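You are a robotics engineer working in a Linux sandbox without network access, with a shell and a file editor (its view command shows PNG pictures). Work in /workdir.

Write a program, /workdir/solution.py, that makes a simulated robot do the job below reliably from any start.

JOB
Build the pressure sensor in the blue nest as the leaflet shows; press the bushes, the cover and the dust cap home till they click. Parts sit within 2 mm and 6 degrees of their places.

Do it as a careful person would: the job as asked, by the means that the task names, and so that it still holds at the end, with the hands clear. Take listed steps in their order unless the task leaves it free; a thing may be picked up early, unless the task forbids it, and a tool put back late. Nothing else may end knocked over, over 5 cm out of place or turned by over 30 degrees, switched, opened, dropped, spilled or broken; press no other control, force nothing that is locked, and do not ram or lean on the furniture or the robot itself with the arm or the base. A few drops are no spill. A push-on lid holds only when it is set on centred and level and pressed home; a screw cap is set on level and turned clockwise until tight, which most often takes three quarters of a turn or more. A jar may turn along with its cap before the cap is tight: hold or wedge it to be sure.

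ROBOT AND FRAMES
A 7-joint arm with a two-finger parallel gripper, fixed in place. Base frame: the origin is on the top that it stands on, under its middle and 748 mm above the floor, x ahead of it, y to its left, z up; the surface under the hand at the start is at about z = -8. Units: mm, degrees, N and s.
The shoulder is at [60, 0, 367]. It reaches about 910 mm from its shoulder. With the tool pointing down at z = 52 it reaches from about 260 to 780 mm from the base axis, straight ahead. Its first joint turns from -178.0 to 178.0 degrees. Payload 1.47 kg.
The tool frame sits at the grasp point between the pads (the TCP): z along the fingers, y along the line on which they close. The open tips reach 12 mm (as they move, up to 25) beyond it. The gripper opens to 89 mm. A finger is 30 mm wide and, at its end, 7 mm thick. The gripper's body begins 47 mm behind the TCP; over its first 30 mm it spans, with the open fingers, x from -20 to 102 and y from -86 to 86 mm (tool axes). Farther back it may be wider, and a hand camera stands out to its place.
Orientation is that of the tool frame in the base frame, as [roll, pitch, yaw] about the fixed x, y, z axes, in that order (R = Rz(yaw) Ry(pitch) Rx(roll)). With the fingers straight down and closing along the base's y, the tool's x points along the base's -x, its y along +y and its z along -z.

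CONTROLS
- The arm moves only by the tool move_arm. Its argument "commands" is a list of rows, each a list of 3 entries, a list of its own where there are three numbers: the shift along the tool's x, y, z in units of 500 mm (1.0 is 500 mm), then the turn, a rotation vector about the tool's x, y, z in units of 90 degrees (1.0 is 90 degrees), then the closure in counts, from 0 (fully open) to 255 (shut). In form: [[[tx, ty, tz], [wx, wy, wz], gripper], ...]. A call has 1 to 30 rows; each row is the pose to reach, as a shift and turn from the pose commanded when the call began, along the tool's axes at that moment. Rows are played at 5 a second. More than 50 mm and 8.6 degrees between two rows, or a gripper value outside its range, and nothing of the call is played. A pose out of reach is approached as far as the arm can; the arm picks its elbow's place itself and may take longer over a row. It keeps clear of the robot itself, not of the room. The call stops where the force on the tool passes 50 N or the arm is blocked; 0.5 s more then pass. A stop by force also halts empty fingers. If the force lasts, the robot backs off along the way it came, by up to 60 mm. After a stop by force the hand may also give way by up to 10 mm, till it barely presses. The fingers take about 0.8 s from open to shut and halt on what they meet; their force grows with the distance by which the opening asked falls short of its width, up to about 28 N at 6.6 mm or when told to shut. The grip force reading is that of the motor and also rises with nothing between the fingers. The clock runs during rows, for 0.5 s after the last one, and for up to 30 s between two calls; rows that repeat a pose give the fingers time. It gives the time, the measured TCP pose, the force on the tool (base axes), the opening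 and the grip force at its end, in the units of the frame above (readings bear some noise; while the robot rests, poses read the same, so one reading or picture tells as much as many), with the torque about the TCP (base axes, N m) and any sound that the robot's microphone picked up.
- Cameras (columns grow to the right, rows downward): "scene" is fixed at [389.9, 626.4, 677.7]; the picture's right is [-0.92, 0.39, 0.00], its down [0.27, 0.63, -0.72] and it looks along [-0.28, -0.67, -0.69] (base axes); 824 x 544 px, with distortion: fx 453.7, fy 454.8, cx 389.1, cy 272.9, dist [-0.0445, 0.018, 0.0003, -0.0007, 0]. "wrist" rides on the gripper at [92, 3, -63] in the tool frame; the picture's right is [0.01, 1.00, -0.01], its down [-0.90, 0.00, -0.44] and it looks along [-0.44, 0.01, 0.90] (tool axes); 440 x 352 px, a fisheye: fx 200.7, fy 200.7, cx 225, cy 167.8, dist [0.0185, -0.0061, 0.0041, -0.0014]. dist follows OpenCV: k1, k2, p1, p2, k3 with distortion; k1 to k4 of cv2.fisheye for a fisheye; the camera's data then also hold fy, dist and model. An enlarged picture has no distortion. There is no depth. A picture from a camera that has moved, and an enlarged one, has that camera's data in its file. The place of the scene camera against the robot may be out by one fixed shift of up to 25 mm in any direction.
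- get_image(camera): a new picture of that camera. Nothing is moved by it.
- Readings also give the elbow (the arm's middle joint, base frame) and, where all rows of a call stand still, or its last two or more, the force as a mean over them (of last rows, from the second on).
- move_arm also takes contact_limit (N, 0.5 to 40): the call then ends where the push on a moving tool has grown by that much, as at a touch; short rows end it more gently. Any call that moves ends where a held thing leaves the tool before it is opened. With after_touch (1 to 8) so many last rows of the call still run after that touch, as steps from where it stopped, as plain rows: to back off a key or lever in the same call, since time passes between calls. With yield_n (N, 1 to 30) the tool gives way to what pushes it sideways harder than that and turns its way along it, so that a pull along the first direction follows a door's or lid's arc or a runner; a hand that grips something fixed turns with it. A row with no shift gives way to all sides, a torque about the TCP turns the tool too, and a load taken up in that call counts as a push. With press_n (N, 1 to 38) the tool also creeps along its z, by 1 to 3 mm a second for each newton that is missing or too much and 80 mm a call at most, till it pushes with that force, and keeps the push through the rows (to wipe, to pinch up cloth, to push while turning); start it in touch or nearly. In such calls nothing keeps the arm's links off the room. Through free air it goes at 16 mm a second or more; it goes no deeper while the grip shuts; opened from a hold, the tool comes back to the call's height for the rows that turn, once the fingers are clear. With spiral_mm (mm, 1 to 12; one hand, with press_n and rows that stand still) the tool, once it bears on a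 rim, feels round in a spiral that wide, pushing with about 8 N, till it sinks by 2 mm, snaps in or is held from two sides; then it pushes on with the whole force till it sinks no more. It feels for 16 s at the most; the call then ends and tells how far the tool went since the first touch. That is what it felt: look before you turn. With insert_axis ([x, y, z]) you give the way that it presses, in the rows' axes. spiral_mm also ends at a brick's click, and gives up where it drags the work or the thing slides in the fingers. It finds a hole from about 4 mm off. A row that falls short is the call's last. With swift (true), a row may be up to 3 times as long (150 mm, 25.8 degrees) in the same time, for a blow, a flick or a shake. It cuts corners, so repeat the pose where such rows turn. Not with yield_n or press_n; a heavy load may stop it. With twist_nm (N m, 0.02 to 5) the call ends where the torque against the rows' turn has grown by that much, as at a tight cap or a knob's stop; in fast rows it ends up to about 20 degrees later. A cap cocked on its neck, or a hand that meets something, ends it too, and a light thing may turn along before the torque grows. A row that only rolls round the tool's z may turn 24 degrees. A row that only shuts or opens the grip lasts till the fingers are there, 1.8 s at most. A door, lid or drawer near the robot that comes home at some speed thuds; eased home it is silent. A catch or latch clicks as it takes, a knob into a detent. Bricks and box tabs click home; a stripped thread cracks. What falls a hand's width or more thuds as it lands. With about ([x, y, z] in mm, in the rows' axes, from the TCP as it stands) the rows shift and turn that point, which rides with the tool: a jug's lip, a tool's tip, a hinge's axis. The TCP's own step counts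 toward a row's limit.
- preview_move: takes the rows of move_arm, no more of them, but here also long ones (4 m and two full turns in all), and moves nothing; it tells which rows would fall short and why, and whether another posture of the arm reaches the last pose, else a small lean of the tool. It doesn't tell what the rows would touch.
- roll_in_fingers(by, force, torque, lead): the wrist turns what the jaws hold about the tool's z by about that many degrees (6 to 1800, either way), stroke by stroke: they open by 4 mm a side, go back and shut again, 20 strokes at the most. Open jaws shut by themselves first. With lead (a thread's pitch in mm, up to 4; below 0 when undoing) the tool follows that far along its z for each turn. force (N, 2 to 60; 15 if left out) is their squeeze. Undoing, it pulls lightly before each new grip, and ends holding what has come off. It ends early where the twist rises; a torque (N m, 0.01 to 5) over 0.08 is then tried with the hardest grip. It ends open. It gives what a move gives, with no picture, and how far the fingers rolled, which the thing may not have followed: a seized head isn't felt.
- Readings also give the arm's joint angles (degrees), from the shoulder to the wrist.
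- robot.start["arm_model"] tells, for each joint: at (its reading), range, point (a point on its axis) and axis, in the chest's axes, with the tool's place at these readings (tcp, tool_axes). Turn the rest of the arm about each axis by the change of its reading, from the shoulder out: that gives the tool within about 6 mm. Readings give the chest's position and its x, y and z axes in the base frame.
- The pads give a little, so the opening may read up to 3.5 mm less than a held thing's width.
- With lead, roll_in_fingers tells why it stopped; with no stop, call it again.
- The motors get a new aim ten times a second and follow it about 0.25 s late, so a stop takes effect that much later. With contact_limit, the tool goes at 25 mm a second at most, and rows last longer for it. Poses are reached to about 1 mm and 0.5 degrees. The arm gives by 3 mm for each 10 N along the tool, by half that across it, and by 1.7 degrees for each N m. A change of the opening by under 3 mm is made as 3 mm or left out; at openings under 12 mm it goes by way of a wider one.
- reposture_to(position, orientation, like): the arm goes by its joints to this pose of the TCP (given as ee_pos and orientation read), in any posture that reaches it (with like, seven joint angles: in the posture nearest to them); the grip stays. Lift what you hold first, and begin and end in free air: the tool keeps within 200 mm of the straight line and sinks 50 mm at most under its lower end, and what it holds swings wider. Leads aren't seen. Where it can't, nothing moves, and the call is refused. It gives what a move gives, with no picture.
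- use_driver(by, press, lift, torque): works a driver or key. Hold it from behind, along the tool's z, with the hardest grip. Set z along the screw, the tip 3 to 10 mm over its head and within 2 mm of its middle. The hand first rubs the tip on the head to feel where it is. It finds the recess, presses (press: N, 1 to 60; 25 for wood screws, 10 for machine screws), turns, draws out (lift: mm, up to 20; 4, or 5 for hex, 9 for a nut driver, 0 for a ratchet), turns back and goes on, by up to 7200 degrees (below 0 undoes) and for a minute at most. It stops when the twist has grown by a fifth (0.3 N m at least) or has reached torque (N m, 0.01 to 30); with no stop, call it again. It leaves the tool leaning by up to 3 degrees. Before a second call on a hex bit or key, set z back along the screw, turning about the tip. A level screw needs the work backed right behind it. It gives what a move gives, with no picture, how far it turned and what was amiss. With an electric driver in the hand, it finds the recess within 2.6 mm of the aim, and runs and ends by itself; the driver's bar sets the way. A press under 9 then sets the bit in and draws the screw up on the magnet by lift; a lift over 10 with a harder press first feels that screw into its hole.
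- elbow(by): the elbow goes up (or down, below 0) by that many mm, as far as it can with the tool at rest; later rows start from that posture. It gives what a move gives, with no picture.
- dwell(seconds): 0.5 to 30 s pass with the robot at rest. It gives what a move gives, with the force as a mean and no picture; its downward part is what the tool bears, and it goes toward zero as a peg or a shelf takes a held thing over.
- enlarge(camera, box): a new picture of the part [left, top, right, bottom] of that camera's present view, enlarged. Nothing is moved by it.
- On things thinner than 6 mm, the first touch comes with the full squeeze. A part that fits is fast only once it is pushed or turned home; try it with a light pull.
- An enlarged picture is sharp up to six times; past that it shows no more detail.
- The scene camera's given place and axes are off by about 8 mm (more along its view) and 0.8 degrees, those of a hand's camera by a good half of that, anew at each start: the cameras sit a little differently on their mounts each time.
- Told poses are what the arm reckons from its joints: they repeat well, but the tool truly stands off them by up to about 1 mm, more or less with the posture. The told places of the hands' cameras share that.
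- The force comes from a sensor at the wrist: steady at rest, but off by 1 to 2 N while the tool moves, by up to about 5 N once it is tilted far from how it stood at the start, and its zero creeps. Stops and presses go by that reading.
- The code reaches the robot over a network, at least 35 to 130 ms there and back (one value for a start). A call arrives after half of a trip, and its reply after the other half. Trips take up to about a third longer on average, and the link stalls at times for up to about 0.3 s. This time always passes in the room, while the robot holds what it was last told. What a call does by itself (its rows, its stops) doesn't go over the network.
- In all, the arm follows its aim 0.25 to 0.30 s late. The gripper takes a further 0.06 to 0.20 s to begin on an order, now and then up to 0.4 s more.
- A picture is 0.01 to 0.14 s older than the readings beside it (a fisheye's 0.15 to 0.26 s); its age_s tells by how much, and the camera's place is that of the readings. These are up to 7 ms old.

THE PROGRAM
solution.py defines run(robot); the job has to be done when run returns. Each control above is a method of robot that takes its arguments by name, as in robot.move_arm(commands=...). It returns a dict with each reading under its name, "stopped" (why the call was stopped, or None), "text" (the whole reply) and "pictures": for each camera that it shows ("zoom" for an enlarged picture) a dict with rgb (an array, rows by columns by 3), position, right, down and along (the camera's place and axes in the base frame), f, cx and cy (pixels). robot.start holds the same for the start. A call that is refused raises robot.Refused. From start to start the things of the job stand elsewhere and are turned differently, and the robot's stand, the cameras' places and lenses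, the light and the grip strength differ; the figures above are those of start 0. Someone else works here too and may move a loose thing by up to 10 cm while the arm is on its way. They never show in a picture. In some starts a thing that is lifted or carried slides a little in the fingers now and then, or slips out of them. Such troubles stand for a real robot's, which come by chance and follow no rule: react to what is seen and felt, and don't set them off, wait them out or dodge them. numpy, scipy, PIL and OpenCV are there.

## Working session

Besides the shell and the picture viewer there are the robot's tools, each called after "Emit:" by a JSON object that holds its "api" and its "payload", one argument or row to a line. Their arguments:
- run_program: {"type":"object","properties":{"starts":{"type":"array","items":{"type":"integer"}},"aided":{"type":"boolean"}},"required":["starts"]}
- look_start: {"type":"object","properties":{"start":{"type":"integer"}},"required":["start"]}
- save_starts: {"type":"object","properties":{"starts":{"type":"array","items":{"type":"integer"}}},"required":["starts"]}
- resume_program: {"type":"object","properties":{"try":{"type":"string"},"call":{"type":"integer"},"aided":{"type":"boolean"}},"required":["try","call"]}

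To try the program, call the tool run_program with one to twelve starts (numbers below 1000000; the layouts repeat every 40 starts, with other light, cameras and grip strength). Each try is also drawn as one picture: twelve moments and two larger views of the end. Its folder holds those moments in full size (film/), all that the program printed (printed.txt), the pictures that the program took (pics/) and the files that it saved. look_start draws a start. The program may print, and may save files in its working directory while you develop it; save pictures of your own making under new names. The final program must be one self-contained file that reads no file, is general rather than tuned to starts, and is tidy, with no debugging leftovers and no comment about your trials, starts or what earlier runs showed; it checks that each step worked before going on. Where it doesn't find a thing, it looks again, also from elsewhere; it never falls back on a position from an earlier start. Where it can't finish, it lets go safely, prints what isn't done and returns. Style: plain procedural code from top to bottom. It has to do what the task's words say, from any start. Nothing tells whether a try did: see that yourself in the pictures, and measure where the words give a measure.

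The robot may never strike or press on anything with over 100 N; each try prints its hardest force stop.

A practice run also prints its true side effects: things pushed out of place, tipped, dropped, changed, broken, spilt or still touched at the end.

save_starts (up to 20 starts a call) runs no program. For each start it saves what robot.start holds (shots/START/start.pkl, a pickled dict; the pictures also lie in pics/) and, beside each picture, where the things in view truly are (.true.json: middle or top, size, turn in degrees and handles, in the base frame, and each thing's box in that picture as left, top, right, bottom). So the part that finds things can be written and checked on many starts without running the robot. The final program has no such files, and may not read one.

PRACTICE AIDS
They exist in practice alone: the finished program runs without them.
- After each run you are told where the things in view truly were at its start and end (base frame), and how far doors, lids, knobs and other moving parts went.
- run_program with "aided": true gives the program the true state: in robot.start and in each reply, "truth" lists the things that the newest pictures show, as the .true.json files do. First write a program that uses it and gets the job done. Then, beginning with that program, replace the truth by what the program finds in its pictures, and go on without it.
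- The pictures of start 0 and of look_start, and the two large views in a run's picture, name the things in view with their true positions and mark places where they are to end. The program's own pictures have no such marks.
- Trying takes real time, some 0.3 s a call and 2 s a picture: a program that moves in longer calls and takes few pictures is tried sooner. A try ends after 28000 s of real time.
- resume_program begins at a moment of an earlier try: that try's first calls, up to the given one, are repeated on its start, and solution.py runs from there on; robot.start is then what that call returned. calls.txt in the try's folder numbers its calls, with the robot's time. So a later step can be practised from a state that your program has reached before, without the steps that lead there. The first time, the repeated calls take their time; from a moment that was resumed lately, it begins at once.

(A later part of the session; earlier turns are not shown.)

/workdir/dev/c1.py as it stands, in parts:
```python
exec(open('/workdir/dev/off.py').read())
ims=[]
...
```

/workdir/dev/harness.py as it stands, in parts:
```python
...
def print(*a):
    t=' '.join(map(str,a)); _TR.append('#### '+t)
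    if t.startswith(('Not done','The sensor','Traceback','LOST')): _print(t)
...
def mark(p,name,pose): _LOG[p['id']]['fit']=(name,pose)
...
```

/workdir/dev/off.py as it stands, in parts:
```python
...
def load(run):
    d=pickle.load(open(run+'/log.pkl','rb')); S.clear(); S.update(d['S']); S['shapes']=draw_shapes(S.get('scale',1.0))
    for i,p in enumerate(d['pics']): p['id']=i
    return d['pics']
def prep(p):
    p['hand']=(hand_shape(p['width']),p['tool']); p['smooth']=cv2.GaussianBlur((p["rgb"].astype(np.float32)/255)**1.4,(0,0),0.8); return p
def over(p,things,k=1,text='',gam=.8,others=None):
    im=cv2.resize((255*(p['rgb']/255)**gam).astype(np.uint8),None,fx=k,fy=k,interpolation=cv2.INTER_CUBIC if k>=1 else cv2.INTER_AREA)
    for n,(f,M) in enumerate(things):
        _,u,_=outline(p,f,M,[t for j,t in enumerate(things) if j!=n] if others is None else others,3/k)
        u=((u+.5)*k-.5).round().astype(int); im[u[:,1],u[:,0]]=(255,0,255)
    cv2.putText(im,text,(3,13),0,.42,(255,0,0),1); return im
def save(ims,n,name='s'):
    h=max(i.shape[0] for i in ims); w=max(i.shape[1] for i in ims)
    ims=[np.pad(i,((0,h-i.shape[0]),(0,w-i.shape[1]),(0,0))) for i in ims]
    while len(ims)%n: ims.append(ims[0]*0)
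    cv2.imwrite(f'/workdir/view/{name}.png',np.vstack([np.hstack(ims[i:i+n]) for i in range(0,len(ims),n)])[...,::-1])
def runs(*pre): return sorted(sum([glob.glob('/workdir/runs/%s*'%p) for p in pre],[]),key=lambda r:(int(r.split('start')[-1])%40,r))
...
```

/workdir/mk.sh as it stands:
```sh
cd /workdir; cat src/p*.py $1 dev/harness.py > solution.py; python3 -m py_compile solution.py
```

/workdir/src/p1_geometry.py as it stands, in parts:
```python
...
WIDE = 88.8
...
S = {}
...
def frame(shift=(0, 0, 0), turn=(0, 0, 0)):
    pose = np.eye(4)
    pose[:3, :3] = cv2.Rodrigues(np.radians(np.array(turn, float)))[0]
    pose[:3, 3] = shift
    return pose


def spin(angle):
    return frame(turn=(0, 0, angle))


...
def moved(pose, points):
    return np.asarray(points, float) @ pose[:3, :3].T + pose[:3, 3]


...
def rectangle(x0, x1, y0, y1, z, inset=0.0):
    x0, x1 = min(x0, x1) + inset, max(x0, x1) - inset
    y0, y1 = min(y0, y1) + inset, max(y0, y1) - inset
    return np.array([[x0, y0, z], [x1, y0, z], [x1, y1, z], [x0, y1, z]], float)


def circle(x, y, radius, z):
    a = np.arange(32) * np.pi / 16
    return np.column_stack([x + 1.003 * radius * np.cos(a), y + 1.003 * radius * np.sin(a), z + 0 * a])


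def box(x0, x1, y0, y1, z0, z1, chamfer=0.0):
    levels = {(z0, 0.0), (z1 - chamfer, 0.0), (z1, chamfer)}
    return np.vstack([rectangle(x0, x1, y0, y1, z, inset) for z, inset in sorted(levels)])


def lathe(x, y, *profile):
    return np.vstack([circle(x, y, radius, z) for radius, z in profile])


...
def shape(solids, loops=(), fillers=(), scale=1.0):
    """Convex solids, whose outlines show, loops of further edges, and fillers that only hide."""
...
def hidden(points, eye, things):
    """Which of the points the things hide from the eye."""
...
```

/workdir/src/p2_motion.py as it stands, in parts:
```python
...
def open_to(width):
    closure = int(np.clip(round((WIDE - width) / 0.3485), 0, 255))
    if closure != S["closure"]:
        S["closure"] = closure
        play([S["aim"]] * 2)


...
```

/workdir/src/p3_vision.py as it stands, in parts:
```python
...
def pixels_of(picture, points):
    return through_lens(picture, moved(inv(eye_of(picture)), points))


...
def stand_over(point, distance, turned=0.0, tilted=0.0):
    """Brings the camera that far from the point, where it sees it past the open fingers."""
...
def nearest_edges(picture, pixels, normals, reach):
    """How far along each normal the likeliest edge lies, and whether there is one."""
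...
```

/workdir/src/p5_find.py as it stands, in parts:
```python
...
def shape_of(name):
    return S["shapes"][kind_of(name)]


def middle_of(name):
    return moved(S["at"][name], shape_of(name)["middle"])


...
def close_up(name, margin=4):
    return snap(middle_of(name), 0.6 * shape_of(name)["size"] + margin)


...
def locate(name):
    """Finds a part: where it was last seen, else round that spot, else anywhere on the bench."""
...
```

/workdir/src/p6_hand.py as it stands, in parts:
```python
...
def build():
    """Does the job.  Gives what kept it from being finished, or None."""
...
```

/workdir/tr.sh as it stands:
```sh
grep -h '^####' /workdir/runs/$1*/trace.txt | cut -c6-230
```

Emit:
{"api": "run_program", "payload": {
  "starts": [40],
  "aided": true
}}

```text
start 40: the program ran to its end; ended at 342 s after 295 calls; force stops 0; side effects: none; picture: runs/016_start40/film.png
truly, at the start (base frame, mm): open housing middle [117.0, 282.0, 5.0], turned 3.0 degrees; contact block middle [437.0, 53.0, 2.0], turned 15.0 degrees; circuit board middle [377.0, 358.0, 0.0], turned 43.0 degrees; gel ring middle [576.0, 177.0, 12.0], turned 4.0 degrees; cover gasket middle [652.0, 261.0, 10.0], turned 3.0 degrees; stem seal middle [630.0, 181.0, 10.0], turned -179.0 degrees; stem cover middle [62.0, 382.0, 17.0], turned -80.0 degrees; flanged bush middle [615.0, 126.0, 1.0], turned -106.0 degrees; flanged bush middle [257.0, 72.0, 1.0], turned -156.0 degrees; dust cap middle [627.0, 59.0, 1.0], turned -141.0 degrees; leaflet middle [191.0, 583.0, 125.0], turned -11.0 degrees
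truly, at the end (base frame, mm): open housing middle [291.0, 219.0, 18.0], turned -2.0 degrees; contact block middle [437.0, 53.0, 2.0], turned 15.0 degrees; circuit board middle [377.0, 358.0, 0.0], turned 43.0 degrees; gel ring middle [576.0, 177.0, 12.0], turned 4.0 degrees; cover gasket middle [652.0, 261.0, 10.0], turned 3.0 degrees; stem seal middle [630.0, 181.0, 10.0], turned -179.0 degrees; stem cover middle [62.0, 382.0, 17.0], turned -80.0 degrees; flanged bush middle [335.0, 231.0, 15.0], turned -117.0 degrees; flanged bush middle [257.0, 72.0, 1.0], turned -156.0 degrees; dust cap middle [627.0, 59.0, 1.0], turned -141.0 degrees; kitting board middle [571.0, 222.0, 2.0], turned 4.0 degrees; leaflet middle [191.0, 583.0, 125.0], turned -11.0 degrees
LOST bush 1 23.6 [334. 230.   6.]
Not done: the bush 1 could not be fitted, nor what follows it.
real 326 cpu 23
```

```bash
cd /workdir && sh tr.sh 016
```

```text
CAL [ 0.57 -0.02  0.49  0.04 -0.11 -0.05 -0.01 -0.01 -0.15 -0.02 -0.  ] [  3.345   4.432 -12.512  -0.024  -0.412   0.06   -3.241   5.639  -2.514  -0.291   0.076] [0.88, 0.87, 0.88, 0.87, 0.9]
TOUCH -0.51
TRAY 0.6
FOUND [] 59.5
  see [23, 24] [0.75 0.81] lean 0.0 err [ 0.4 -0.7  0.5] tilt 0
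housing misfit [185.4 -12.9   5.4] t 64.7
  see [23, 24, 25] [0.7  0.83 0.82] lean 0.0 err [ 0.4 -0.7  0.3] tilt 0
  grip 45.2 45.2 [ 0.2 -0.3 -0.5]
  held 26 [-0.23  0.2   0.13  0.23 -0.07  0.18] 0.77
  held 27 [-0.11 -0.   -0.33 -0.07  0.05 -0.06] 0.8
  seat 28 [-0.38  0.21  0.08] 0.0 0.93
  down (0, 0) [0.38 0.44 0.07] [0.1 0.2 0.2] [0.5, 0.0, 2.1]
  see [29, 30] [0.84 0.81] lean 0.0 err [-0.9 -1.2 -0.1] tilt 0
housing misfit [ 0.3 -0.5  0.1] t 95.7
  see [31, 32] [1.   0.55] lean 0.0 err [-0.6 -1.3  0.2] tilt 0
bush 1 misfit [299.8 -12.5   0. ] t 101.1
  see [31, 32, 33] [1.   0.54 0.8 ] lean 0.0 err [-0.6 -1.3  0.1] tilt 0
  grip 17.2 16.0 [-0.3 -0.1  0.2]
  held 34 [-0.1   0.91 -0.95 -0.85  0.82 -0.14] 0.79
  held 35 [ 0.17 -0.45 -0.16  0.01  0.13 -0.28] 0.87
  seat 36 [-0.79 -0.04  0.06] 0.05 0.69
  down (0, 0) [  0.35  -0.2  -13.78] [-0.1  0.2  0.1] [0.7, 0.3, -0.1]
  held 37 [ 0.26 -0.06  0.16 -0.05  0.67 -0.21] 0.87
  seat 38 [-0.94 -0.04  0.07] 0.1 0.69
  down (0, 0) [  0.62  -0.47 -14.64] [ 0.1  0.  -0. ] [0.7, 0.3, -0.2]
  held 39 [ 0.09 -0.01 -0.13  0.06  0.48 -0.38] 0.87
  seat 40 [-0.87 -0.09  0.02] 0.13 0.66
  down (0.8, 0) [ 0.21 -0.38 -7.24] [0.1 0.  0.1] [0.5, 0.5, -0.1]
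  see [41, 42] [1.   0.97] lean 0.0 err [-1.  -0.7  0.5] tilt 0
bush 1 misfit [0.8 2.9 0. ] t 140.8
  press 12 [ 0.88  0.33 -2.58] [-1.4, -1.9, 10.6] False
   ! 134 [334.6, 230.0, 48.2] None snap
  press 25 [ 0.68  0.55 -1.18] [-5.3, -5.3, 24.5] True
  see [43, 44] [1.   0.48] lean 3.2 err [-0.2 -0.8  0.4] tilt 0
bush 1 misfit [0.4 1.8 3.2] t 159.3
  see [45, 46] [1.   0.48] lean 3.6 err [-0.2 -2.   0.2] tilt 0
bush 1 misfit [0.6 1.5 3.6] t 171.9
  see [45, 46, 47] [1.   0.3  0.91] lean 0.0 err [-0.3 -1.5  0.6] tilt 0
  see [48, 49] [1.   0.35] lean 4.6 err [-0.4 -2.   0.3] tilt 0
  see [52, 53] [1.   0.93] lean 0.0 err [-0.1 -1.6  0.6] tilt 0
bush 1 misfit [0.5 1.9 0. ] t 193.2
  see [54, 55] [1.   0.84] lean 0.0 err [-0.3 -1.4  0.4] tilt 0
bush 1 misfit [0.7 1.7 0. ] t 207.4
  see [56, 57] [1.   0.34] lean 3.9 err [-0.5 -2.  -0.1] tilt 0
  see [60, 61] [1.   0.45] lean 3.9 err [-0.1 -2.   0.6] tilt 0
bush 1 misfit [0.6 1.9 3.9] t 228.6
  see [60, 61, 62] [1.   0.35 0.95] lean 0.0 err [-0.2 -1.4  0.8] tilt 0
  see [63, 64] [1.   0.71] lean 0.0 err [-0.4 -1.6 -0.1] tilt 0
bush 1 misfit [0.5 1.3 0. ] t 241.4
  see [65, 66] [1.   0.98] lean 0.0 err [-0.2 -1.5  0.7] tilt 0
bush 1 misfit [0.5 2.  0. ] t 255.5
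  see [67, 68] [1.   0.42] lean 3.9 err [-0.3 -2.1  0.6] tilt 0
bush 1 misfit [0.7 1.9 3.9] t 268.1
  see [67, 68, 69] [0.97 0.31 0.75] lean 0.0 err [-0.4 -1.5  0.9] tilt 0
  see [70, 71] [1.   0.96] lean 0.0 err [-0.3 -1.4  0.3] tilt 0
bush 1 misfit [0.7 1.7 0. ] t 281.5
  see [72, 73] [1.   0.91] lean 0.0 err [-0.4 -1.4  0.1] tilt 0
bush 1 misfit [0.6 1.4 0. ] t 295.5
  see [74, 75] [1.   0.73] lean 0.0 err [-0.1 -1.5  0.3] tilt 0
bush 1 misfit [0.5 1.6 0. ] t 308.2
  see [74, 75, 76] [0.73 0.97 0.41] lean 0.0 err [-0.2 -1.5  0.3] tilt 0
  grip 17.2 23.6 [ 0.7  0.2 -2.1]
LOST bush 1 23.6 [334. 230.   6.]
  see [77, 78] [1.   0.61] lean 2.7 err [-0.4 -1.1  0.5] tilt 0
bush 1 misfit [1.1 1.9 2.7] t 332.3
Not done: the bush 1 could not be fitted, nor what follows it.
```

```bash
cd /workdir && cat > dev/sh.py <<'E'
# usage: sh.py run ids... [-k scale] [-n cols] [-raw]
exec(open('/workdir/dev/off.py').read())
a=sys.argv[2:]; k=1; n=4; raw='-raw' in a
if raw: a.remove('-raw')
if '-k' in a: i=a.index('-k'); k=float(a[i+1]); del a[i:i+2]
if '-n' in a: i=a.index('-n'); n=int(a[i+1]); del a[i:i+2]
P=load(runs(sys.argv[1])[0]); ims=[]
for i in a:
    if ':' in i: P=load(runs(i.split(':')[0])[0]); i=i.split(':')[1]
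    p=prep(P[int(i)]); th=[]
    if 'fit' in p and not raw: th=[(shape_of(p['fit'][0]),p['fit'][1])]
    oth=[p['hand']]+[(shape_of(n_),M) for n_,M in p['at'].items() if th and n_ not in(p['fit'][0],'tray')]
    ims.append(over(p,th,k,'%s %s c%d'%(i,p['tag'],p['call']),others=oth))
save(ims,min(n,len(ims)))
E
python3 dev/sh.py 016 32 33 34 35 36 42 44 47; sed -n '/held 35/,/misfit \[0.4/p' runs/016*/trace.txt | cut -c1-250
```

```text
####   held 35 [ 0.17 -0.45 -0.16  0.01  0.13 -0.28] 0.87
####   seat 36 [-0.79 -0.04  0.06] 0.05 0.69
108 121.5 mov [332.8, 230.3, 55.4] [-179.3, 0.8, -2.7] F[0.2, 0.1, 0.5] w16.0 g27.3 j[38, 19, 2, 151, 2, 10, 40]   
109 122.9 mov [333.5, 230.2, 53.2] [-179.3, 0.8, -2.7] F[0.7, 0.3, -0.1] w16.0 g27.6 j[38, 20, 2, 151, 2, 10, 40] {'contact_limit': 3} stopped in row 4: the force on the tool changed by as much as was asked; the commanded pose now lies on the ro 
####   down (0, 0) [  0.35  -0.2  -13.78] [-0.1  0.2  0.1] [0.7, 0.3, -0.1]
110 124.1 mov [333.3, 230.3, 57.1] [-179.3, 0.8, -2.7] F[-0.3, 0.2, -0.2] w16.0 g28.0 j[38, 19, 2, 151, 2, 10, 40]   
####   held 37 [ 0.26 -0.06  0.16 -0.05  0.67 -0.21] 0.87
####   seat 38 [-0.94 -0.04  0.07] 0.1 0.69
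113 125.3 mov [332.7, 230.1, 55.9] [-179.0, 1.6, -2.7] F[-0.2, 0.4, -0.1] w16.0 g28.0 j[36, 19, 4, 150, 4, 11, 39]   
114 126.8 mov [333.8, 230.4, 54.2] [-179.0, 1.6, -2.7] F[0.7, 0.3, -0.2] w16.0 g27.6 j[36, 20, 3, 150, 4, 11, 39] {'contact_limit': 3} stopped in row 4: the force on the tool changed by as much as was asked; the commanded pose now lies on the ro 
####   down (0, 0) [  0.62  -0.47 -14.64] [ 0.1  0.  -0. ] [0.7, 0.3, -0.2]
115 128.0 mov [332.8, 230.2, 57.3] [-179.0, 1.6, -2.7] F[0.0, 0.3, 0.0] w16.0 g27.9 j[36, 19, 4, 151, 4, 11, 39]   
####   held 39 [ 0.09 -0.01 -0.13  0.06  0.48 -0.38] 0.87
####   seat 40 [-0.87 -0.09  0.02] 0.13 0.66
118 129.2 mov [334.0, 230.7, 55.8] [-179.1, 2.1, -3.2] F[-0.2, 0.1, -0.4] w16.0 g28.0 j[36, 19, 4, 150, 4, 12, 38]   
119 131.6 mov [334.2, 230.5, 46.7] [-179.1, 2.1, -3.2] F[0.5, 0.5, -0.1] w16.0 g28.1 j[36, 21, 4, 150, 4, 10, 38] {'contact_limit': 3}  
####   down (0.8, 0) [ 0.21 -0.38 -7.24] [0.1 0.  0.1] [0.5, 0.5, -0.1]
120 133.0 mov [334.2, 230.5, 46.6] [-179.1, 2.1, -3.2] F[-0.1, 0.2, -0.1] w22.8 g0.0 j[36, 21, 4, 150, 4, 10, 38]   
121 134.4 mov [333.5, 230.5, 56.9] [-179.1, 2.1, -3.2] F[-0.3, 0.0, -0.2] w23.2 g0.0 j[36, 19, 4, 150, 4, 12, 38]   
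122 135.6 mov [333.4, 230.4, 81.6] [-179.1, 2.1, -3.2] F[0.2, 0.1, -0.1] w23.2 g0.1 j[36, 14, 4, 151, 4, 16, 39]   
123 137.2 rep [284.3, 185.5, 95.9] [-179.8, -10.0, 40.1] F[-0.3, 0.4, -0.1] w23.2 g0.1 j[31, 2, 5, 172, -11, -4, 6]   
124 138.0 mov [284.7, 185.7, 95.6] [-179.8, -9.9, 40.0] F[-0.3, 0.2, -0.3] w23.2 g0.1 j[31, 2, 5, 172, -10, -4, 7]   
126 140.0 rep [321.9, 218.5, 121.2] [179.7, 19.9, 40.0] F[0.0, 0.1, 0.1] w23.2 g0.0 j[39, 13, 1, 137, -1, 49, 0]   
127 140.8 mov [322.0, 218.3, 120.9] [179.7, 19.9, 40.0] F[0.3, 0.0, -0.3] w23.2 g0.0 j[39, 13, 1, 137, -1, 49, 0]   
####   see [41, 42] [1.   0.97] lean 0.0 err [-1.  -0.7  0.5] tilt 0
#### bush 1 misfit [0.8 2.9 0. ] t 140.8
129 142.5 mov [322.0, 218.3, 120.9] [179.7, 19.9, 40.0] F[0.4, -0.1, -0.1] w0.0 g21.9 j[39, 13, 1, 137, -1, 49, 0]   
130 144.0 rep [333.3, 229.9, 69.7] [-179.9, 0.0, 42.5] F[-0.1, 0.3, -0.1] w0.0 g22.2 j[38, 16, 1, 152, -2, 12, -1]   
131 145.8 mov [333.7, 229.3, 53.0] [-179.9, 0.0, 42.5] F[-0.4, 0.2, -0.2] w0.0 g22.2 j[38, 20, 1, 151, -2, 10, -1] {'contact_limit': 4}  
132 147.5 mov [334.3, 230.2, 49.9] [-179.9, 0.0, 42.5] F[0.0, 0.1, 0.4] w0.0 g21.6 j[39, 21, 1, 150, -2, 9, -1] {'contact_limit': 3} stopped in row 5: the force on the tool changed by as much as was asked; the commanded pose now lies on the ro 
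133 149.7 mov [334.6, 230.3, 49.6] [180.0, -0.1, 42.4] F[-1.4, -1.9, 10.6] w0.0 g22.1 j[39, 21, 1, 150, -2, 9, -1] {'press_n': 12.333333333333334}  
####   press 12 [ 0.88  0.33 -2.58] [-1.4, -1.9, 10.6] False
134 151.9 mov [334.6, 230.0, 48.2] [180.0, 0.0, 42.5] F[-5.3, -5.3, 24.5] w0.0 g21.9 j[39, 21, 1, 150, -2, 9, -1] {'press_n': 24.666666666666668}  snap
####    ! 134 [334.6, 230.0, 48.2] None snap
####   press 25 [ 0.68  0.55 -1.18] [-5.3, -5.3, 24.5] True
135 153.3 mov [333.4, 229.7, 50.6] [-179.9, 0.0, 42.5] F[0.0, 0.0, -0.2] w0.0 g21.9 j[38, 20, 1, 151, -2, 9, -1]   
136 154.5 mov [333.7, 230.0, 89.6] [-179.9, 0.0, 42.4] F[0.0, 0.2, 0.1] w0.0 g22.2 j[38, 12, 2, 152, -1, 16, -2]   
137 155.7 rep [283.7, 185.8, 99.1] [-180.0, -9.8, 40.2] F[0.4, 0.5, -0.2] w0.0 g21.8 j[36, 0, 4, 172, 2, -3, -2]   
138 156.5 mov [283.7, 185.8, 99.2] [-180.0, -9.8, 40.2] F[-0.3, 0.3, -0.3] w0.0 g22.0 j[36, 0, 4, 172, 2, -3, -2]   
140 158.5 rep [323.1, 218.1, 120.0] [-179.8, 20.0, 40.0] F[0.0, 0.2, 0.0] w0.0 g22.4 j[37, 14, 3, 137, -1, 49, 0]   
141 159.3 mov [322.9, 218.2, 119.8] [-179.8, 20.0, 40.0] F[0.2, 0.1, 0.0] w0.0 g22.4 j[37, 14, 3, 137, -1, 49, 0]   
####   see [43, 44] [1.   0.48] lean 3.2 err [-0.2 -0.8  0.4] tilt 0
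#### bush 1 misfit [0.4 1.8 3.2] t 159.3
```

View /workdir/view/s.png

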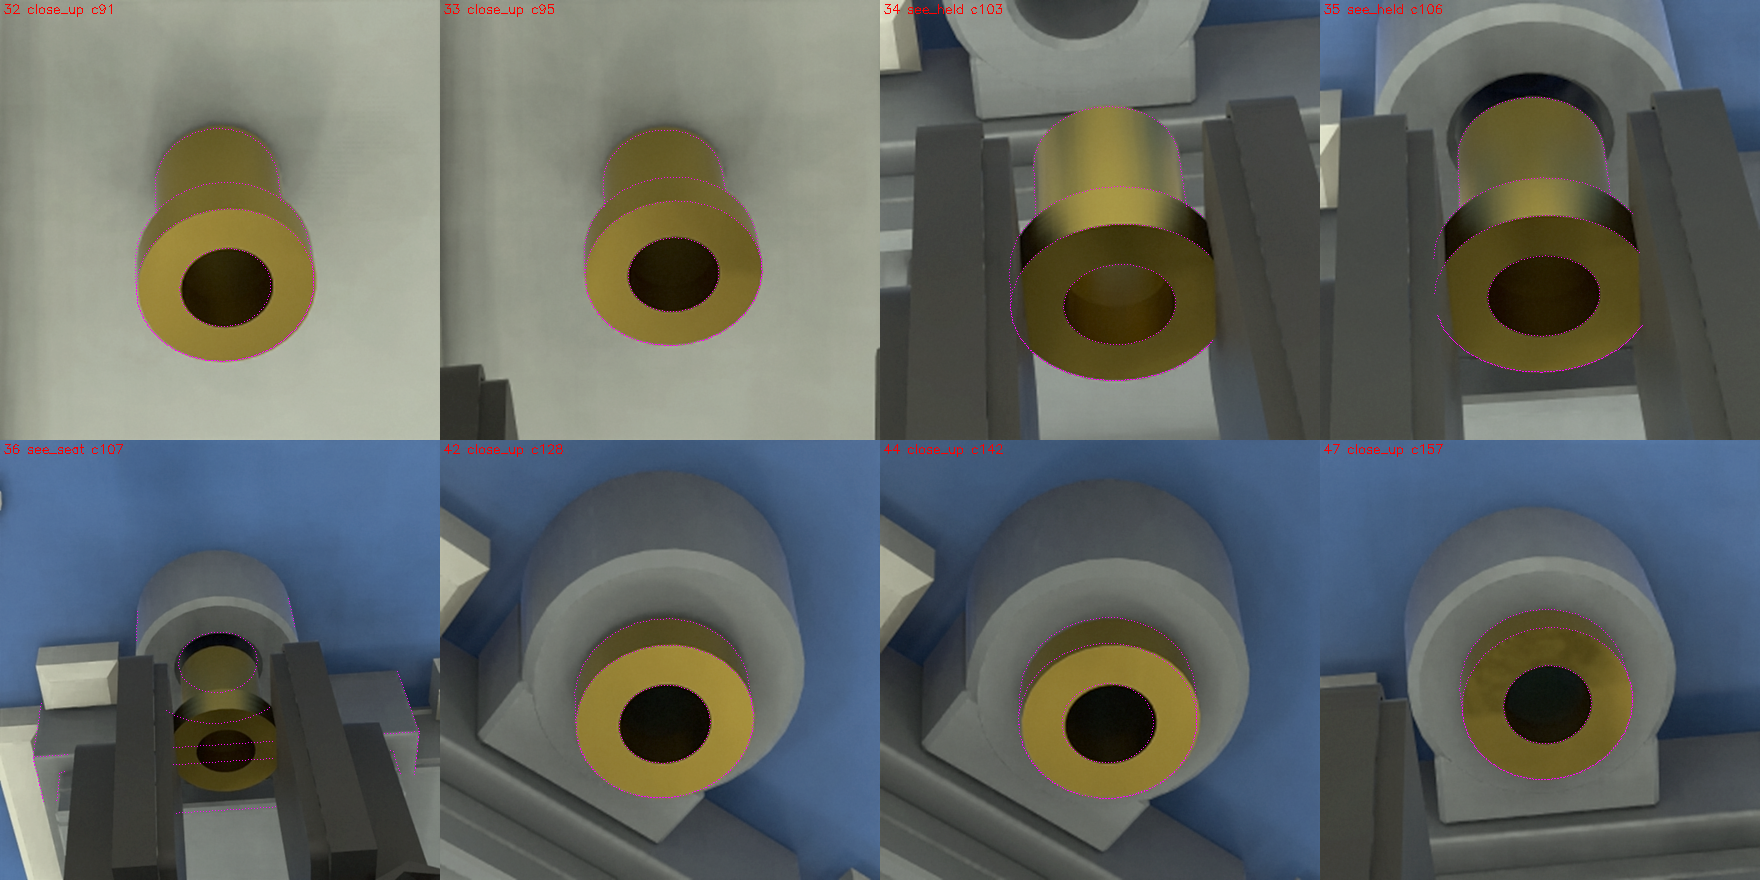

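```bash
cd /workdir && cat > dev/collect2.py <<'E'
def assemble(name):
    if name=='bush 2': return True
    open_to(WIDE); locate(name)
    for turn,tilt in ((0,-38),(-60,-35),(-120,-35),(60,-35),(120,-35),(0,65)):
        if stand_over(middle_of(name),185,turn,tilt):
            p=close_up(name,2); mark(p,name,S['at'][name])
    if name=='cap':
        for turn,tilt in ((0,-38),(-80,-35),(80,-35),(0,65)):
            if stand_over(middle_of('nest'),200,turn,tilt):
                p=close_up('nest',2); mark(p,'nest',S['at']['nest'])
    return True
E
sh mk.sh dev/collect2.py
```

```text
(no output)
```

Emit:
{"api": "run_program", "payload": {
  "starts": [49,50],
  "aided": true
}}

```text
start 49: the program ran to its end; ended at 337 s after 312 calls; force stops 0; side effects: none; picture: runs/017_start49/film.png
truly, at the start (base frame, mm): open housing middle [232.0, 213.0, 3.0], turned 2.0 degrees; contact block middle [349.0, 108.0, 0.0], turned 121.0 degrees; circuit board middle [432.0, 40.0, -2.0], turned 75.0 degrees; gel ring middle [534.0, -252.0, 9.0], turned -33.0 degrees; cover gasket middle [633.0, -239.0, 7.0], turned -41.0 degrees; stem seal middle [573.0, -277.0, 7.0], turned -46.0 degrees; stem cover middle [38.0, 287.0, 13.0], turned -142.0 degrees; flanged bush middle [404.0, -67.0, 0.0], turned -146.0 degrees; flanged bush middle [301.0, -249.0, 0.0], turned 162.0 degrees; dust cap middle [610.0, -44.0, -1.0], turned 40.0 degrees; leaflet middle [605.0, 236.0, 124.0], turned -40.0 degrees; kitting board middle [554.0, -219.0, 0.0], turned -33.0 degrees
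truly, at the end (base frame, mm): open housing middle [232.0, 213.0, 3.0], turned 2.0 degrees; contact block middle [349.0, 108.0, 0.0], turned 121.0 degrees; circuit board middle [432.0, 40.0, -2.0], turned 75.0 degrees; gel ring middle [534.0, -252.0, 9.0], turned -33.0 degrees; cover gasket middle [633.0, -239.0, 7.0], turned -41.0 degrees; stem seal middle [573.0, -277.0, 7.0], turned -46.0 degrees; stem cover middle [38.0, 287.0, 13.0], turned -142.0 degrees; flanged bush middle [404.0, -67.0, 0.0], turned -146.0 degrees; dust cap middle [610.0, -44.0, -1.0], turned 40.0 degrees; kitting board middle [554.0, -219.0, 0.0], turned -33.0 degrees
The sensor is built.
real 292 cpu 14

start 50: the program ran to its end; ended at 329 s after 306 calls; force stops 0; side effects: none; picture: runs/017_start50/film.png
truly, at the start (base frame, mm): open housing middle [250.0, 152.0, 9.0], turned 47.0 degrees; contact block middle [406.0, -223.0, 6.0], turned -27.0 degrees; circuit board middle [469.0, 120.0, 4.0], turned -141.0 degrees; gel ring middle [593.0, -147.0, 16.0], turned -59.0 degrees; cover gasket middle [704.0, -175.0, 14.0], turned -43.0 degrees; stem seal middle [620.0, -191.0, 14.0], turned -75.0 degrees; stem cover middle [286.0, 340.0, 20.0], turned 115.0 degrees; flanged bush middle [375.0, 144.0, 5.0], turned -82.0 degrees; flanged bush middle [461.0, -250.0, 5.0], turned -86.0 degrees; dust cap middle [535.0, -75.0, 13.0], turned -35.0 degrees; kitting board middle [629.0, -122.0, 5.0], turned -59.0 degrees; leaflet middle [671.0, 239.0, 129.0], turned -42.0 degrees
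truly, at the end (base frame, mm): open housing middle [250.0, 152.0, 9.0], turned 47.0 degrees; contact block middle [406.0, -223.0, 6.0], turned -27.0 degrees; circuit board middle [469.0, 120.0, 4.0], turned -141.0 degrees; gel ring middle [593.0, -147.0, 16.0], turned -59.0 degrees; cover gasket middle [704.0, -175.0, 14.0], turned -43.0 degrees; stem seal middle [620.0, -191.0, 14.0], turned -75.0 degrees; stem cover middle [286.0, 340.0, 20.0], turned 115.0 degrees; flanged bush middle [375.0, 144.0, 5.0], turned -82.0 degrees; flanged bush middle [461.0, -250.0, 5.0], turned -86.0 degrees; dust cap middle [535.0, -75.0, 13.0], turned -35.0 degrees; kitting board middle [629.0, -122.0, 5.0], turned -59.0 degrees
The sensor is built.
real 287 cpu 12
```

```bash
cd /workdir && sh tr.sh 017_start49; python3 - <<'E'
exec(open('/workdir/dev/off.py').read())
P=load('runs/017_start49')
ids=[p['id'] for p in P if p.get('fit',('',))[0]=='housing']
ims=[over(prep(P[i]),[],1.4,str(i),gam=.6) for i in ids[:1]+ids[2:7]]
save(ims,3)
E
```

```text
   REFUSED reposture_to it found no way there; nothing moved [313.  -7. 309.] [ -55.  -51.    1.  174.   59.   84. -125.]
CAL [ 0.31  0.28  0.26  0.07  0.   -0.28 -0.01  0.03 -0.17  0.25 -0.  ] [-0.164  2.356 -9.159  0.197 -0.166 -0.255 -1.305 -0.96  -3.964  0.163 -0.075] [0.89, 0.88, 0.9, 0.88, 0.89]
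TOUCH -1.16
   blot [121. -68.   4.] {'housing': 0.09, 'cover': 0.11}
TRAY 0.83
FOUND [] 70.8
  see [26, 27] [0.76 0.73] lean 0.0 err [0.  0.1 0.1] tilt 0
  see [34, 35] [1.   0.85] lean 0.0 err [-0.3  0.8 -0.3] tilt 0
  see [42, 43] [0.5  0.83] lean 0.0 err [-0.1 -0.6  0.4] tilt 0
  see [50, 51] [0.96 0.89] lean 0.0 err [-0.4 -0.2  0.1] tilt 0
  see [58, 59] [0.98 0.99] lean 0.0 err [-0.5  0.2  0.1] tilt 0
  see [66, 67] [0.98 0.86] lean 0.0 err [-0.6  0.1  0.6] tilt 0
  see [74, 75] [0.71 0.8 ] lean 0.0 err [-0.1 -0.8 -0.7] tilt 0
   REFUSED reposture_to it found no way there; nothing moved [ 13. 294. 150.] [115.   8.  -1. 142. -25.  61. -22.]
  see [82, 83] [1. 1.] lean 0.0 err [-0.6 -0.4  1.2] tilt 0
  see [90, 91] [1.   0.84] lean 0.0 err [-0.8  0.3 -0.2] tilt 0
The sensor is built.
```

View /workdir/view/s.png

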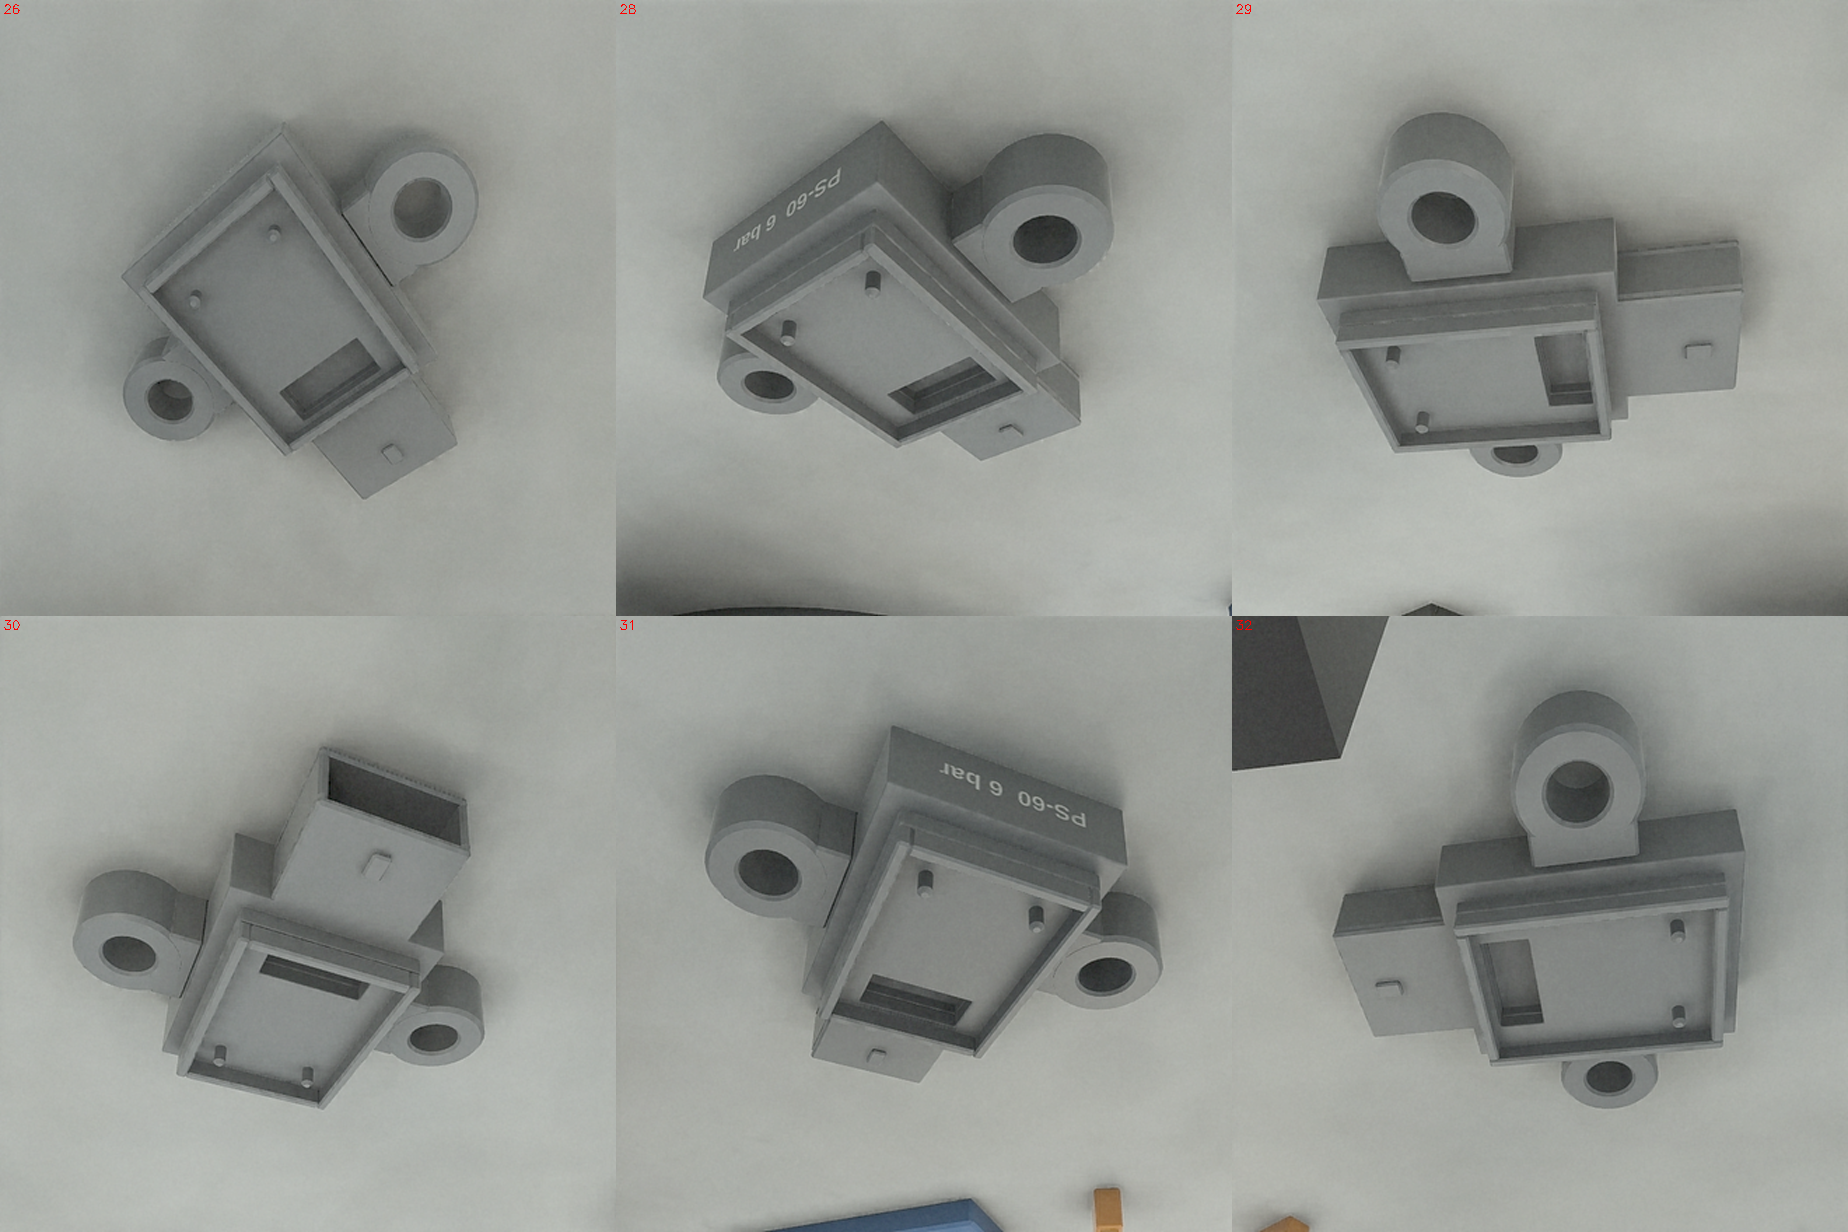

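```bash
cd /workdir && cat > dev/dims.py <<'E'
exec(open('/workdir/dev/off.py').read())
def cbox(x0,x1,y0,y1,z0,z1,c):
    xs=sorted((x0,x1));ys=sorted((y0,y1));out=[]
    for s in itertools.product((0,1),repeat=3):
        p=np.array([xs[s[0]],ys[s[1]],(z0,z1)[s[2]]],float); d=(1-2*np.array(s))*c
        out+= [p+d*(1-e) for e in np.eye(3)]
    return np.array(out)
def cfence(inner,outer,z0,z1,c):
    return [cbox(s*inner[0],s*outer[0],-outer[1],outer[1],z0,z1,c) for s in(1,-1)]+[cbox(-inner[0],inner[0],s*inner[1],s*outer[1],z0,z1,c) for s in(1,-1)]
def fitdims(kind,build,x0,sets,show=6,k=1.3,gam=.6):
    names=list(x0); x=np.array([x0[n] for n in names],float); x00=x.copy()
    V=[];poses=[]
    for r,sel in sets:
        P=load(r); ps=[prep(p) for p in P if (p.get('fit',('x',))[0].split()[0]==kind if sel is None else p['id'] in sel)]
        for p in ps: p['told']=p['told']@S['mount']; V.append((p,len(poses),S['scale']))
        poses.append(ps[-1]['fit'][1])
    S['mount']=np.eye(4); n=len(x); R=len(poses); N=n+4*R+3*len(V); u=np.zeros(N)
    sp=np.r_[[.7]*n,[3,3,3,2]*R,[.1]*3*len(V)]
    def pose(u,j,r): a=u[n+4*r:n+4*r+4]; return frame(a[:3]+u[n+4*R+3*j:n+4*R+3*j+3])@poses[r]@spin(a[3])
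    def corners(u): b=build(**dict(zip(names,x+u[:n]))); return np.vstack(list(b[0])+list(b[1]))
    for reach in (8,6,4,3,2.5,2,2):
        J=[];M=[]; C=corners(u); dC=[corners(u+np.eye(N)[i]*1e-3) for i in range(n)]
        for j,(p,r,kk) in enumerate(V):
            f=shape(*build(**dict(zip(names,x+u[:n]))),scale=kk); T=pose(u,j,r); W=[];NN=[];o=0
            for num,c in enumerate(f['solids']+f['loops']):
                px=pixels_of(p,moved(T,c)); order=np.arange(len(c))
                if num<len(f['solids']): order=cv2.convexHull(px.astype(np.float32),returnPoints=False).ravel()
                af=np.roll(order,-1); e=px[af]-px[order]; L=norm(e,axis=1); ends=np.r_[0,np.cumsum(L)]; al=np.arange(2,ends[-1],4); i=np.searchsorted(ends,al)-1; sh=(al-ends[i])/L[i]
                W.append(np.c_[o+order[i],o+af[i],sh]); NN.append(e[i,::-1]*(1,-1)/L[i,None]); o+=len(c)
            W=np.vstack(W);NN=np.vstack(NN)
            pts=lambda C:(C[W[:,0].astype(int)]*(1-W[:,2:])+C[W[:,1].astype(int)]*W[:,2:])*kk
            X=moved(T,pts(C)); px=pixels_of(p,X); ok=((px>4)&(px<435)).all(1)&~hidden(X,p['told'][:3,3],[(f,T),p['hand']])
            W,NN,px=W[ok],NN[ok],px[ok]; miss,found=nearest_edges(p,px,NN,reach); Jj=np.zeros((len(px),N))
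            for i in range(n): Jj[:,i]=((pixels_of(p,moved(T,pts(dC[i])))-px)*NN).sum(1)*1e3
            for i in list(range(n+4*r,n+4*r+4))+list(range(n+4*R+3*j,n+4*R+3*j+3)): Jj[:,i]=((pixels_of(p,moved(pose(u+np.eye(N)[i]*1e-3,j,r),pts(C)))-px)*NN).sum(1)*1e3
            J.append(Jj[found]*sp);M.append(miss[found])
        J=np.vstack(J);M=np.concatenate(M);ch=np.zeros(N)
        for _ in range(12):
            w=J.T*.5/(1+((J@ch-M)/(.25*reach))**2); H=w@J+np.eye(N); ch=np.linalg.solve(H,w@M-u/sp)
        u+=ch*sp
    sd=np.sqrt(np.diag(inv(H)))*sp
    print(kind,' '.join('%s=%.2f(%.2f)'%t for t in zip(names,x+u[:n],sd)),'| med',np.median(abs(M)).round(2),'nuis',u[n+4*R:].std().round(2))
    ims=[over(p,[(shape(*build(**dict(zip(names,x+u[:n]))),scale=kk),pose(u,j,r))],k,kind,gam) for j,(p,r,kk) in enumerate(V)]
    return ims
E
cat > /tmp/a.py <<'E'
exec(open('/workdir/dev/dims.py').read())
sets=[('runs/017_start49',None),('runs/017_start50',None)]; sd=(1,-1); row=(-1.5,-.5,.5,1.5); I=[]
def H(a,b,h,cw,cl,c0,ch,wi,wj,wa,wb,wh,lx,lr,lh,lc,hr,px,py,pr,ph,kx,k0,k1,fl,nw):
    return ([cbox(-a,a,-b,b,0,h,.1),cbox(-cw,cw,-cl,-30,c0,ch,.4)]+cfence((wi,wj),(wa,wb),16,wh,.5)+[lathe(s*lx,0,(lr-lc,0),(lr,lc),(lr,lh-lc),(lr-lc,lh)) for s in sd]+[lathe(s*px,py,(pr,fl),(pr,ph-.6),(pr-.6,ph)) for s in sd],
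      [circle(s*lx,0,hr,lh) for s in sd]+[circle(s*lx,0,lr,lh-lc) for s in sd]+[rectangle(-kx,kx,k0,k1,fl),rectangle(-a,a,-b,b,h)],[box(-20,20,-27,27,16,fl),box(-34,34,-nw,nw,0,13)])
I+=fitdims('housing',H,dict(a=25,b=32,h=16,cw=16,cl=58,c0=0,ch=16,wi=18.8,wj=25.8,wa=21,wb=28,wh=25,lx=40,lr=13,lh=14,lc=1,hr=6.3,px=12,py=18,pr=1.5,ph=25,kx=12.4,k0=-24.4,k1=-13.6,fl=20,nw=11),sets)[0:5:2]
I+=fitdims('bush',lambda r,c,R,z,h,i:([lathe(0,0,(r-c,0),(r,c),(r,14)),lathe(0,0,(R,z),(R,h))],[circle(0,0,i,h),circle(0,0,R,h)],[]),dict(r=5.9,c=1,R=8,z=13.5,h=17,i=4.1),sets)[2:4]
I+=fitdims('block',lambda a,b,h,c,p,w,l,t:([cbox(-a,a,-b,b,0,h,c)],[rectangle(p*i-w,p*i+w,-l,l,t) for i in row],[box(p*i-w,p*i+w,-l,l,16,t) for i in row]),dict(a=12,b=5,h=17,c=.8,p=6,w=.85,l=3.55,t=18.4),sets)[0:5:2]
I+=fitdims('board',lambda a,b,t,hx,hy,hr,r,h,c,p,w,y0,y1:([cbox(-a,a,-b,b,0,t,.2),box(-15,-9,-15,-10,1.6,2.8),box(10,14,-14,-11.6,1.6,2.6)],[circle(s*hx,hy,hr,t) for s in sd]+[circle(0,0,r,h-c),circle(0,0,r-c,h)]+[rectangle(p*i-w,p*i+w,y0,y1,t+.1) for i in row],[lathe(0,0,(r,1.6),(r,h-c),(r-c,h))]),dict(a=17.5,b=18,t=1.6,hx=12,hy=12,hr=2,r=6,h=14.6,c=1,p=4,w=1.25,y0=-17.4,y1=-13),sets)[2:4]
I+=fitdims('ring',lambda R,r,h:([lathe(0,0,(R,0),(R,h))],[circle(0,0,q,h) for q in(r,R)],[]),dict(R=9.5,r=6.4,h=8),sets)[2:4]
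I+=fitdims('gasket',lambda a,b,i,j,h,c:(cfence((i,j),(a,b),0,h,c),[],[]),dict(a=25,b=32,i=21.4,j=28.4,h=4,c=.6),sets)[2:4]
I+=fitdims('cover',lambda a,b,h,c,R,z,r,H,d:([cbox(-a,a,-b,b,0,h,c),lathe(0,0,(R,h),(R,z-.8),(R-.8,z)),lathe(0,0,(r,z),(r,H-d),(r-d,H))],[circle(0,0,r-d,H)],[]),dict(a=25,b=32,h=18.6,c=.6,R=12,z=22.6,r=7.5,H=46,d=1.2),sets)[2:4]
arc=np.radians(np.arange(-90,91,30))
I+=fitdims('seal',lambda R,r,h:([lathe(0,0,*zip(R+r*np.cos(arc),h+h*np.sin(arc)))],[],[]),dict(R=9.9,r=2,h=2),sets)[2:4]
I+=fitdims('cap',lambda R,h,c:([lathe(0,0,(R,0),(R,h-c),(R-c,h))],[circle(0,0,R-c,h),circle(0,0,R,h-c)],[]),dict(R=10.2,h=16,c=.8),sets)[2:4]
save([cv2.resize(i,(400,400),interpolation=cv2.INTER_AREA) for i in I],5)
E
python3 /tmp/a.py
```

```text
housing a=24.90(0.02) b=31.91(0.02) h=15.74(0.04) cw=15.90(0.04) cl=57.87(0.04) c0=-0.22(0.09) ch=15.88(0.07) wi=18.68(0.03) wj=25.59(0.03) wa=20.92(0.02) wb=27.92(0.02) wh=25.09(0.05) lx=39.94(0.02) lr=12.98(0.01) lh=13.14(0.05) lc=0.09(0.04) hr=6.19(0.02) px=11.99(0.05) py=17.99(0.05) pr=1.39(0.04) ph=24.89(0.12) kx=12.35(0.04) k0=-24.21(0.06) k1=-13.59(0.04) fl=19.80(0.05) nw=11.00(0.70) | med 0.24 nuis 0.12
bush r=5.94(0.01) c=0.91(0.32) R=8.00(0.00) z=13.23(0.31) h=17.31(0.31) i=4.15(0.01) | med 0.14 nuis 0.18
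block a=12.01(0.01) b=5.03(0.01) h=17.05(0.04) c=0.83(0.02) p=6.00(0.00) w=0.84(0.00) l=3.54(0.01) t=18.44(0.02) | med 0.16 nuis 0.16
board a=17.44(0.01) b=17.95(0.01) t=2.04(0.01) hx=12.01(0.02) hy=12.06(0.02) hr=2.00(0.01) r=6.00(0.01) h=15.08(0.01) c=1.02(0.01) p=3.99(0.01) w=1.23(0.01) y0=-17.31(0.01) y1=-12.95(0.01) | med 0.26 nuis 0.18
ring R=9.50(0.00) r=6.33(0.01) h=8.07(0.01) | med 0.11 nuis 0.18
gasket a=25.01(0.01) b=32.00(0.01) i=21.36(0.01) j=28.35(0.01) h=4.09(0.06) c=0.55(0.03) | med 0.12 nuis 0.18
cover a=25.01(0.02) b=32.01(0.01) h=19.10(0.06) c=0.87(0.04) R=11.91(0.02) z=23.14(0.05) r=7.45(0.01) H=46.43(0.04) d=1.19(0.02) | med 0.2 nuis 0.15
seal R=9.09(0.11) r=2.88(0.11) h=2.37(0.04) | med 0.24 nuis 0.13
cap R=10.16(0.00) h=16.04(0.01) c=1.01(0.01) | med 0.24 nuis 0.14
```

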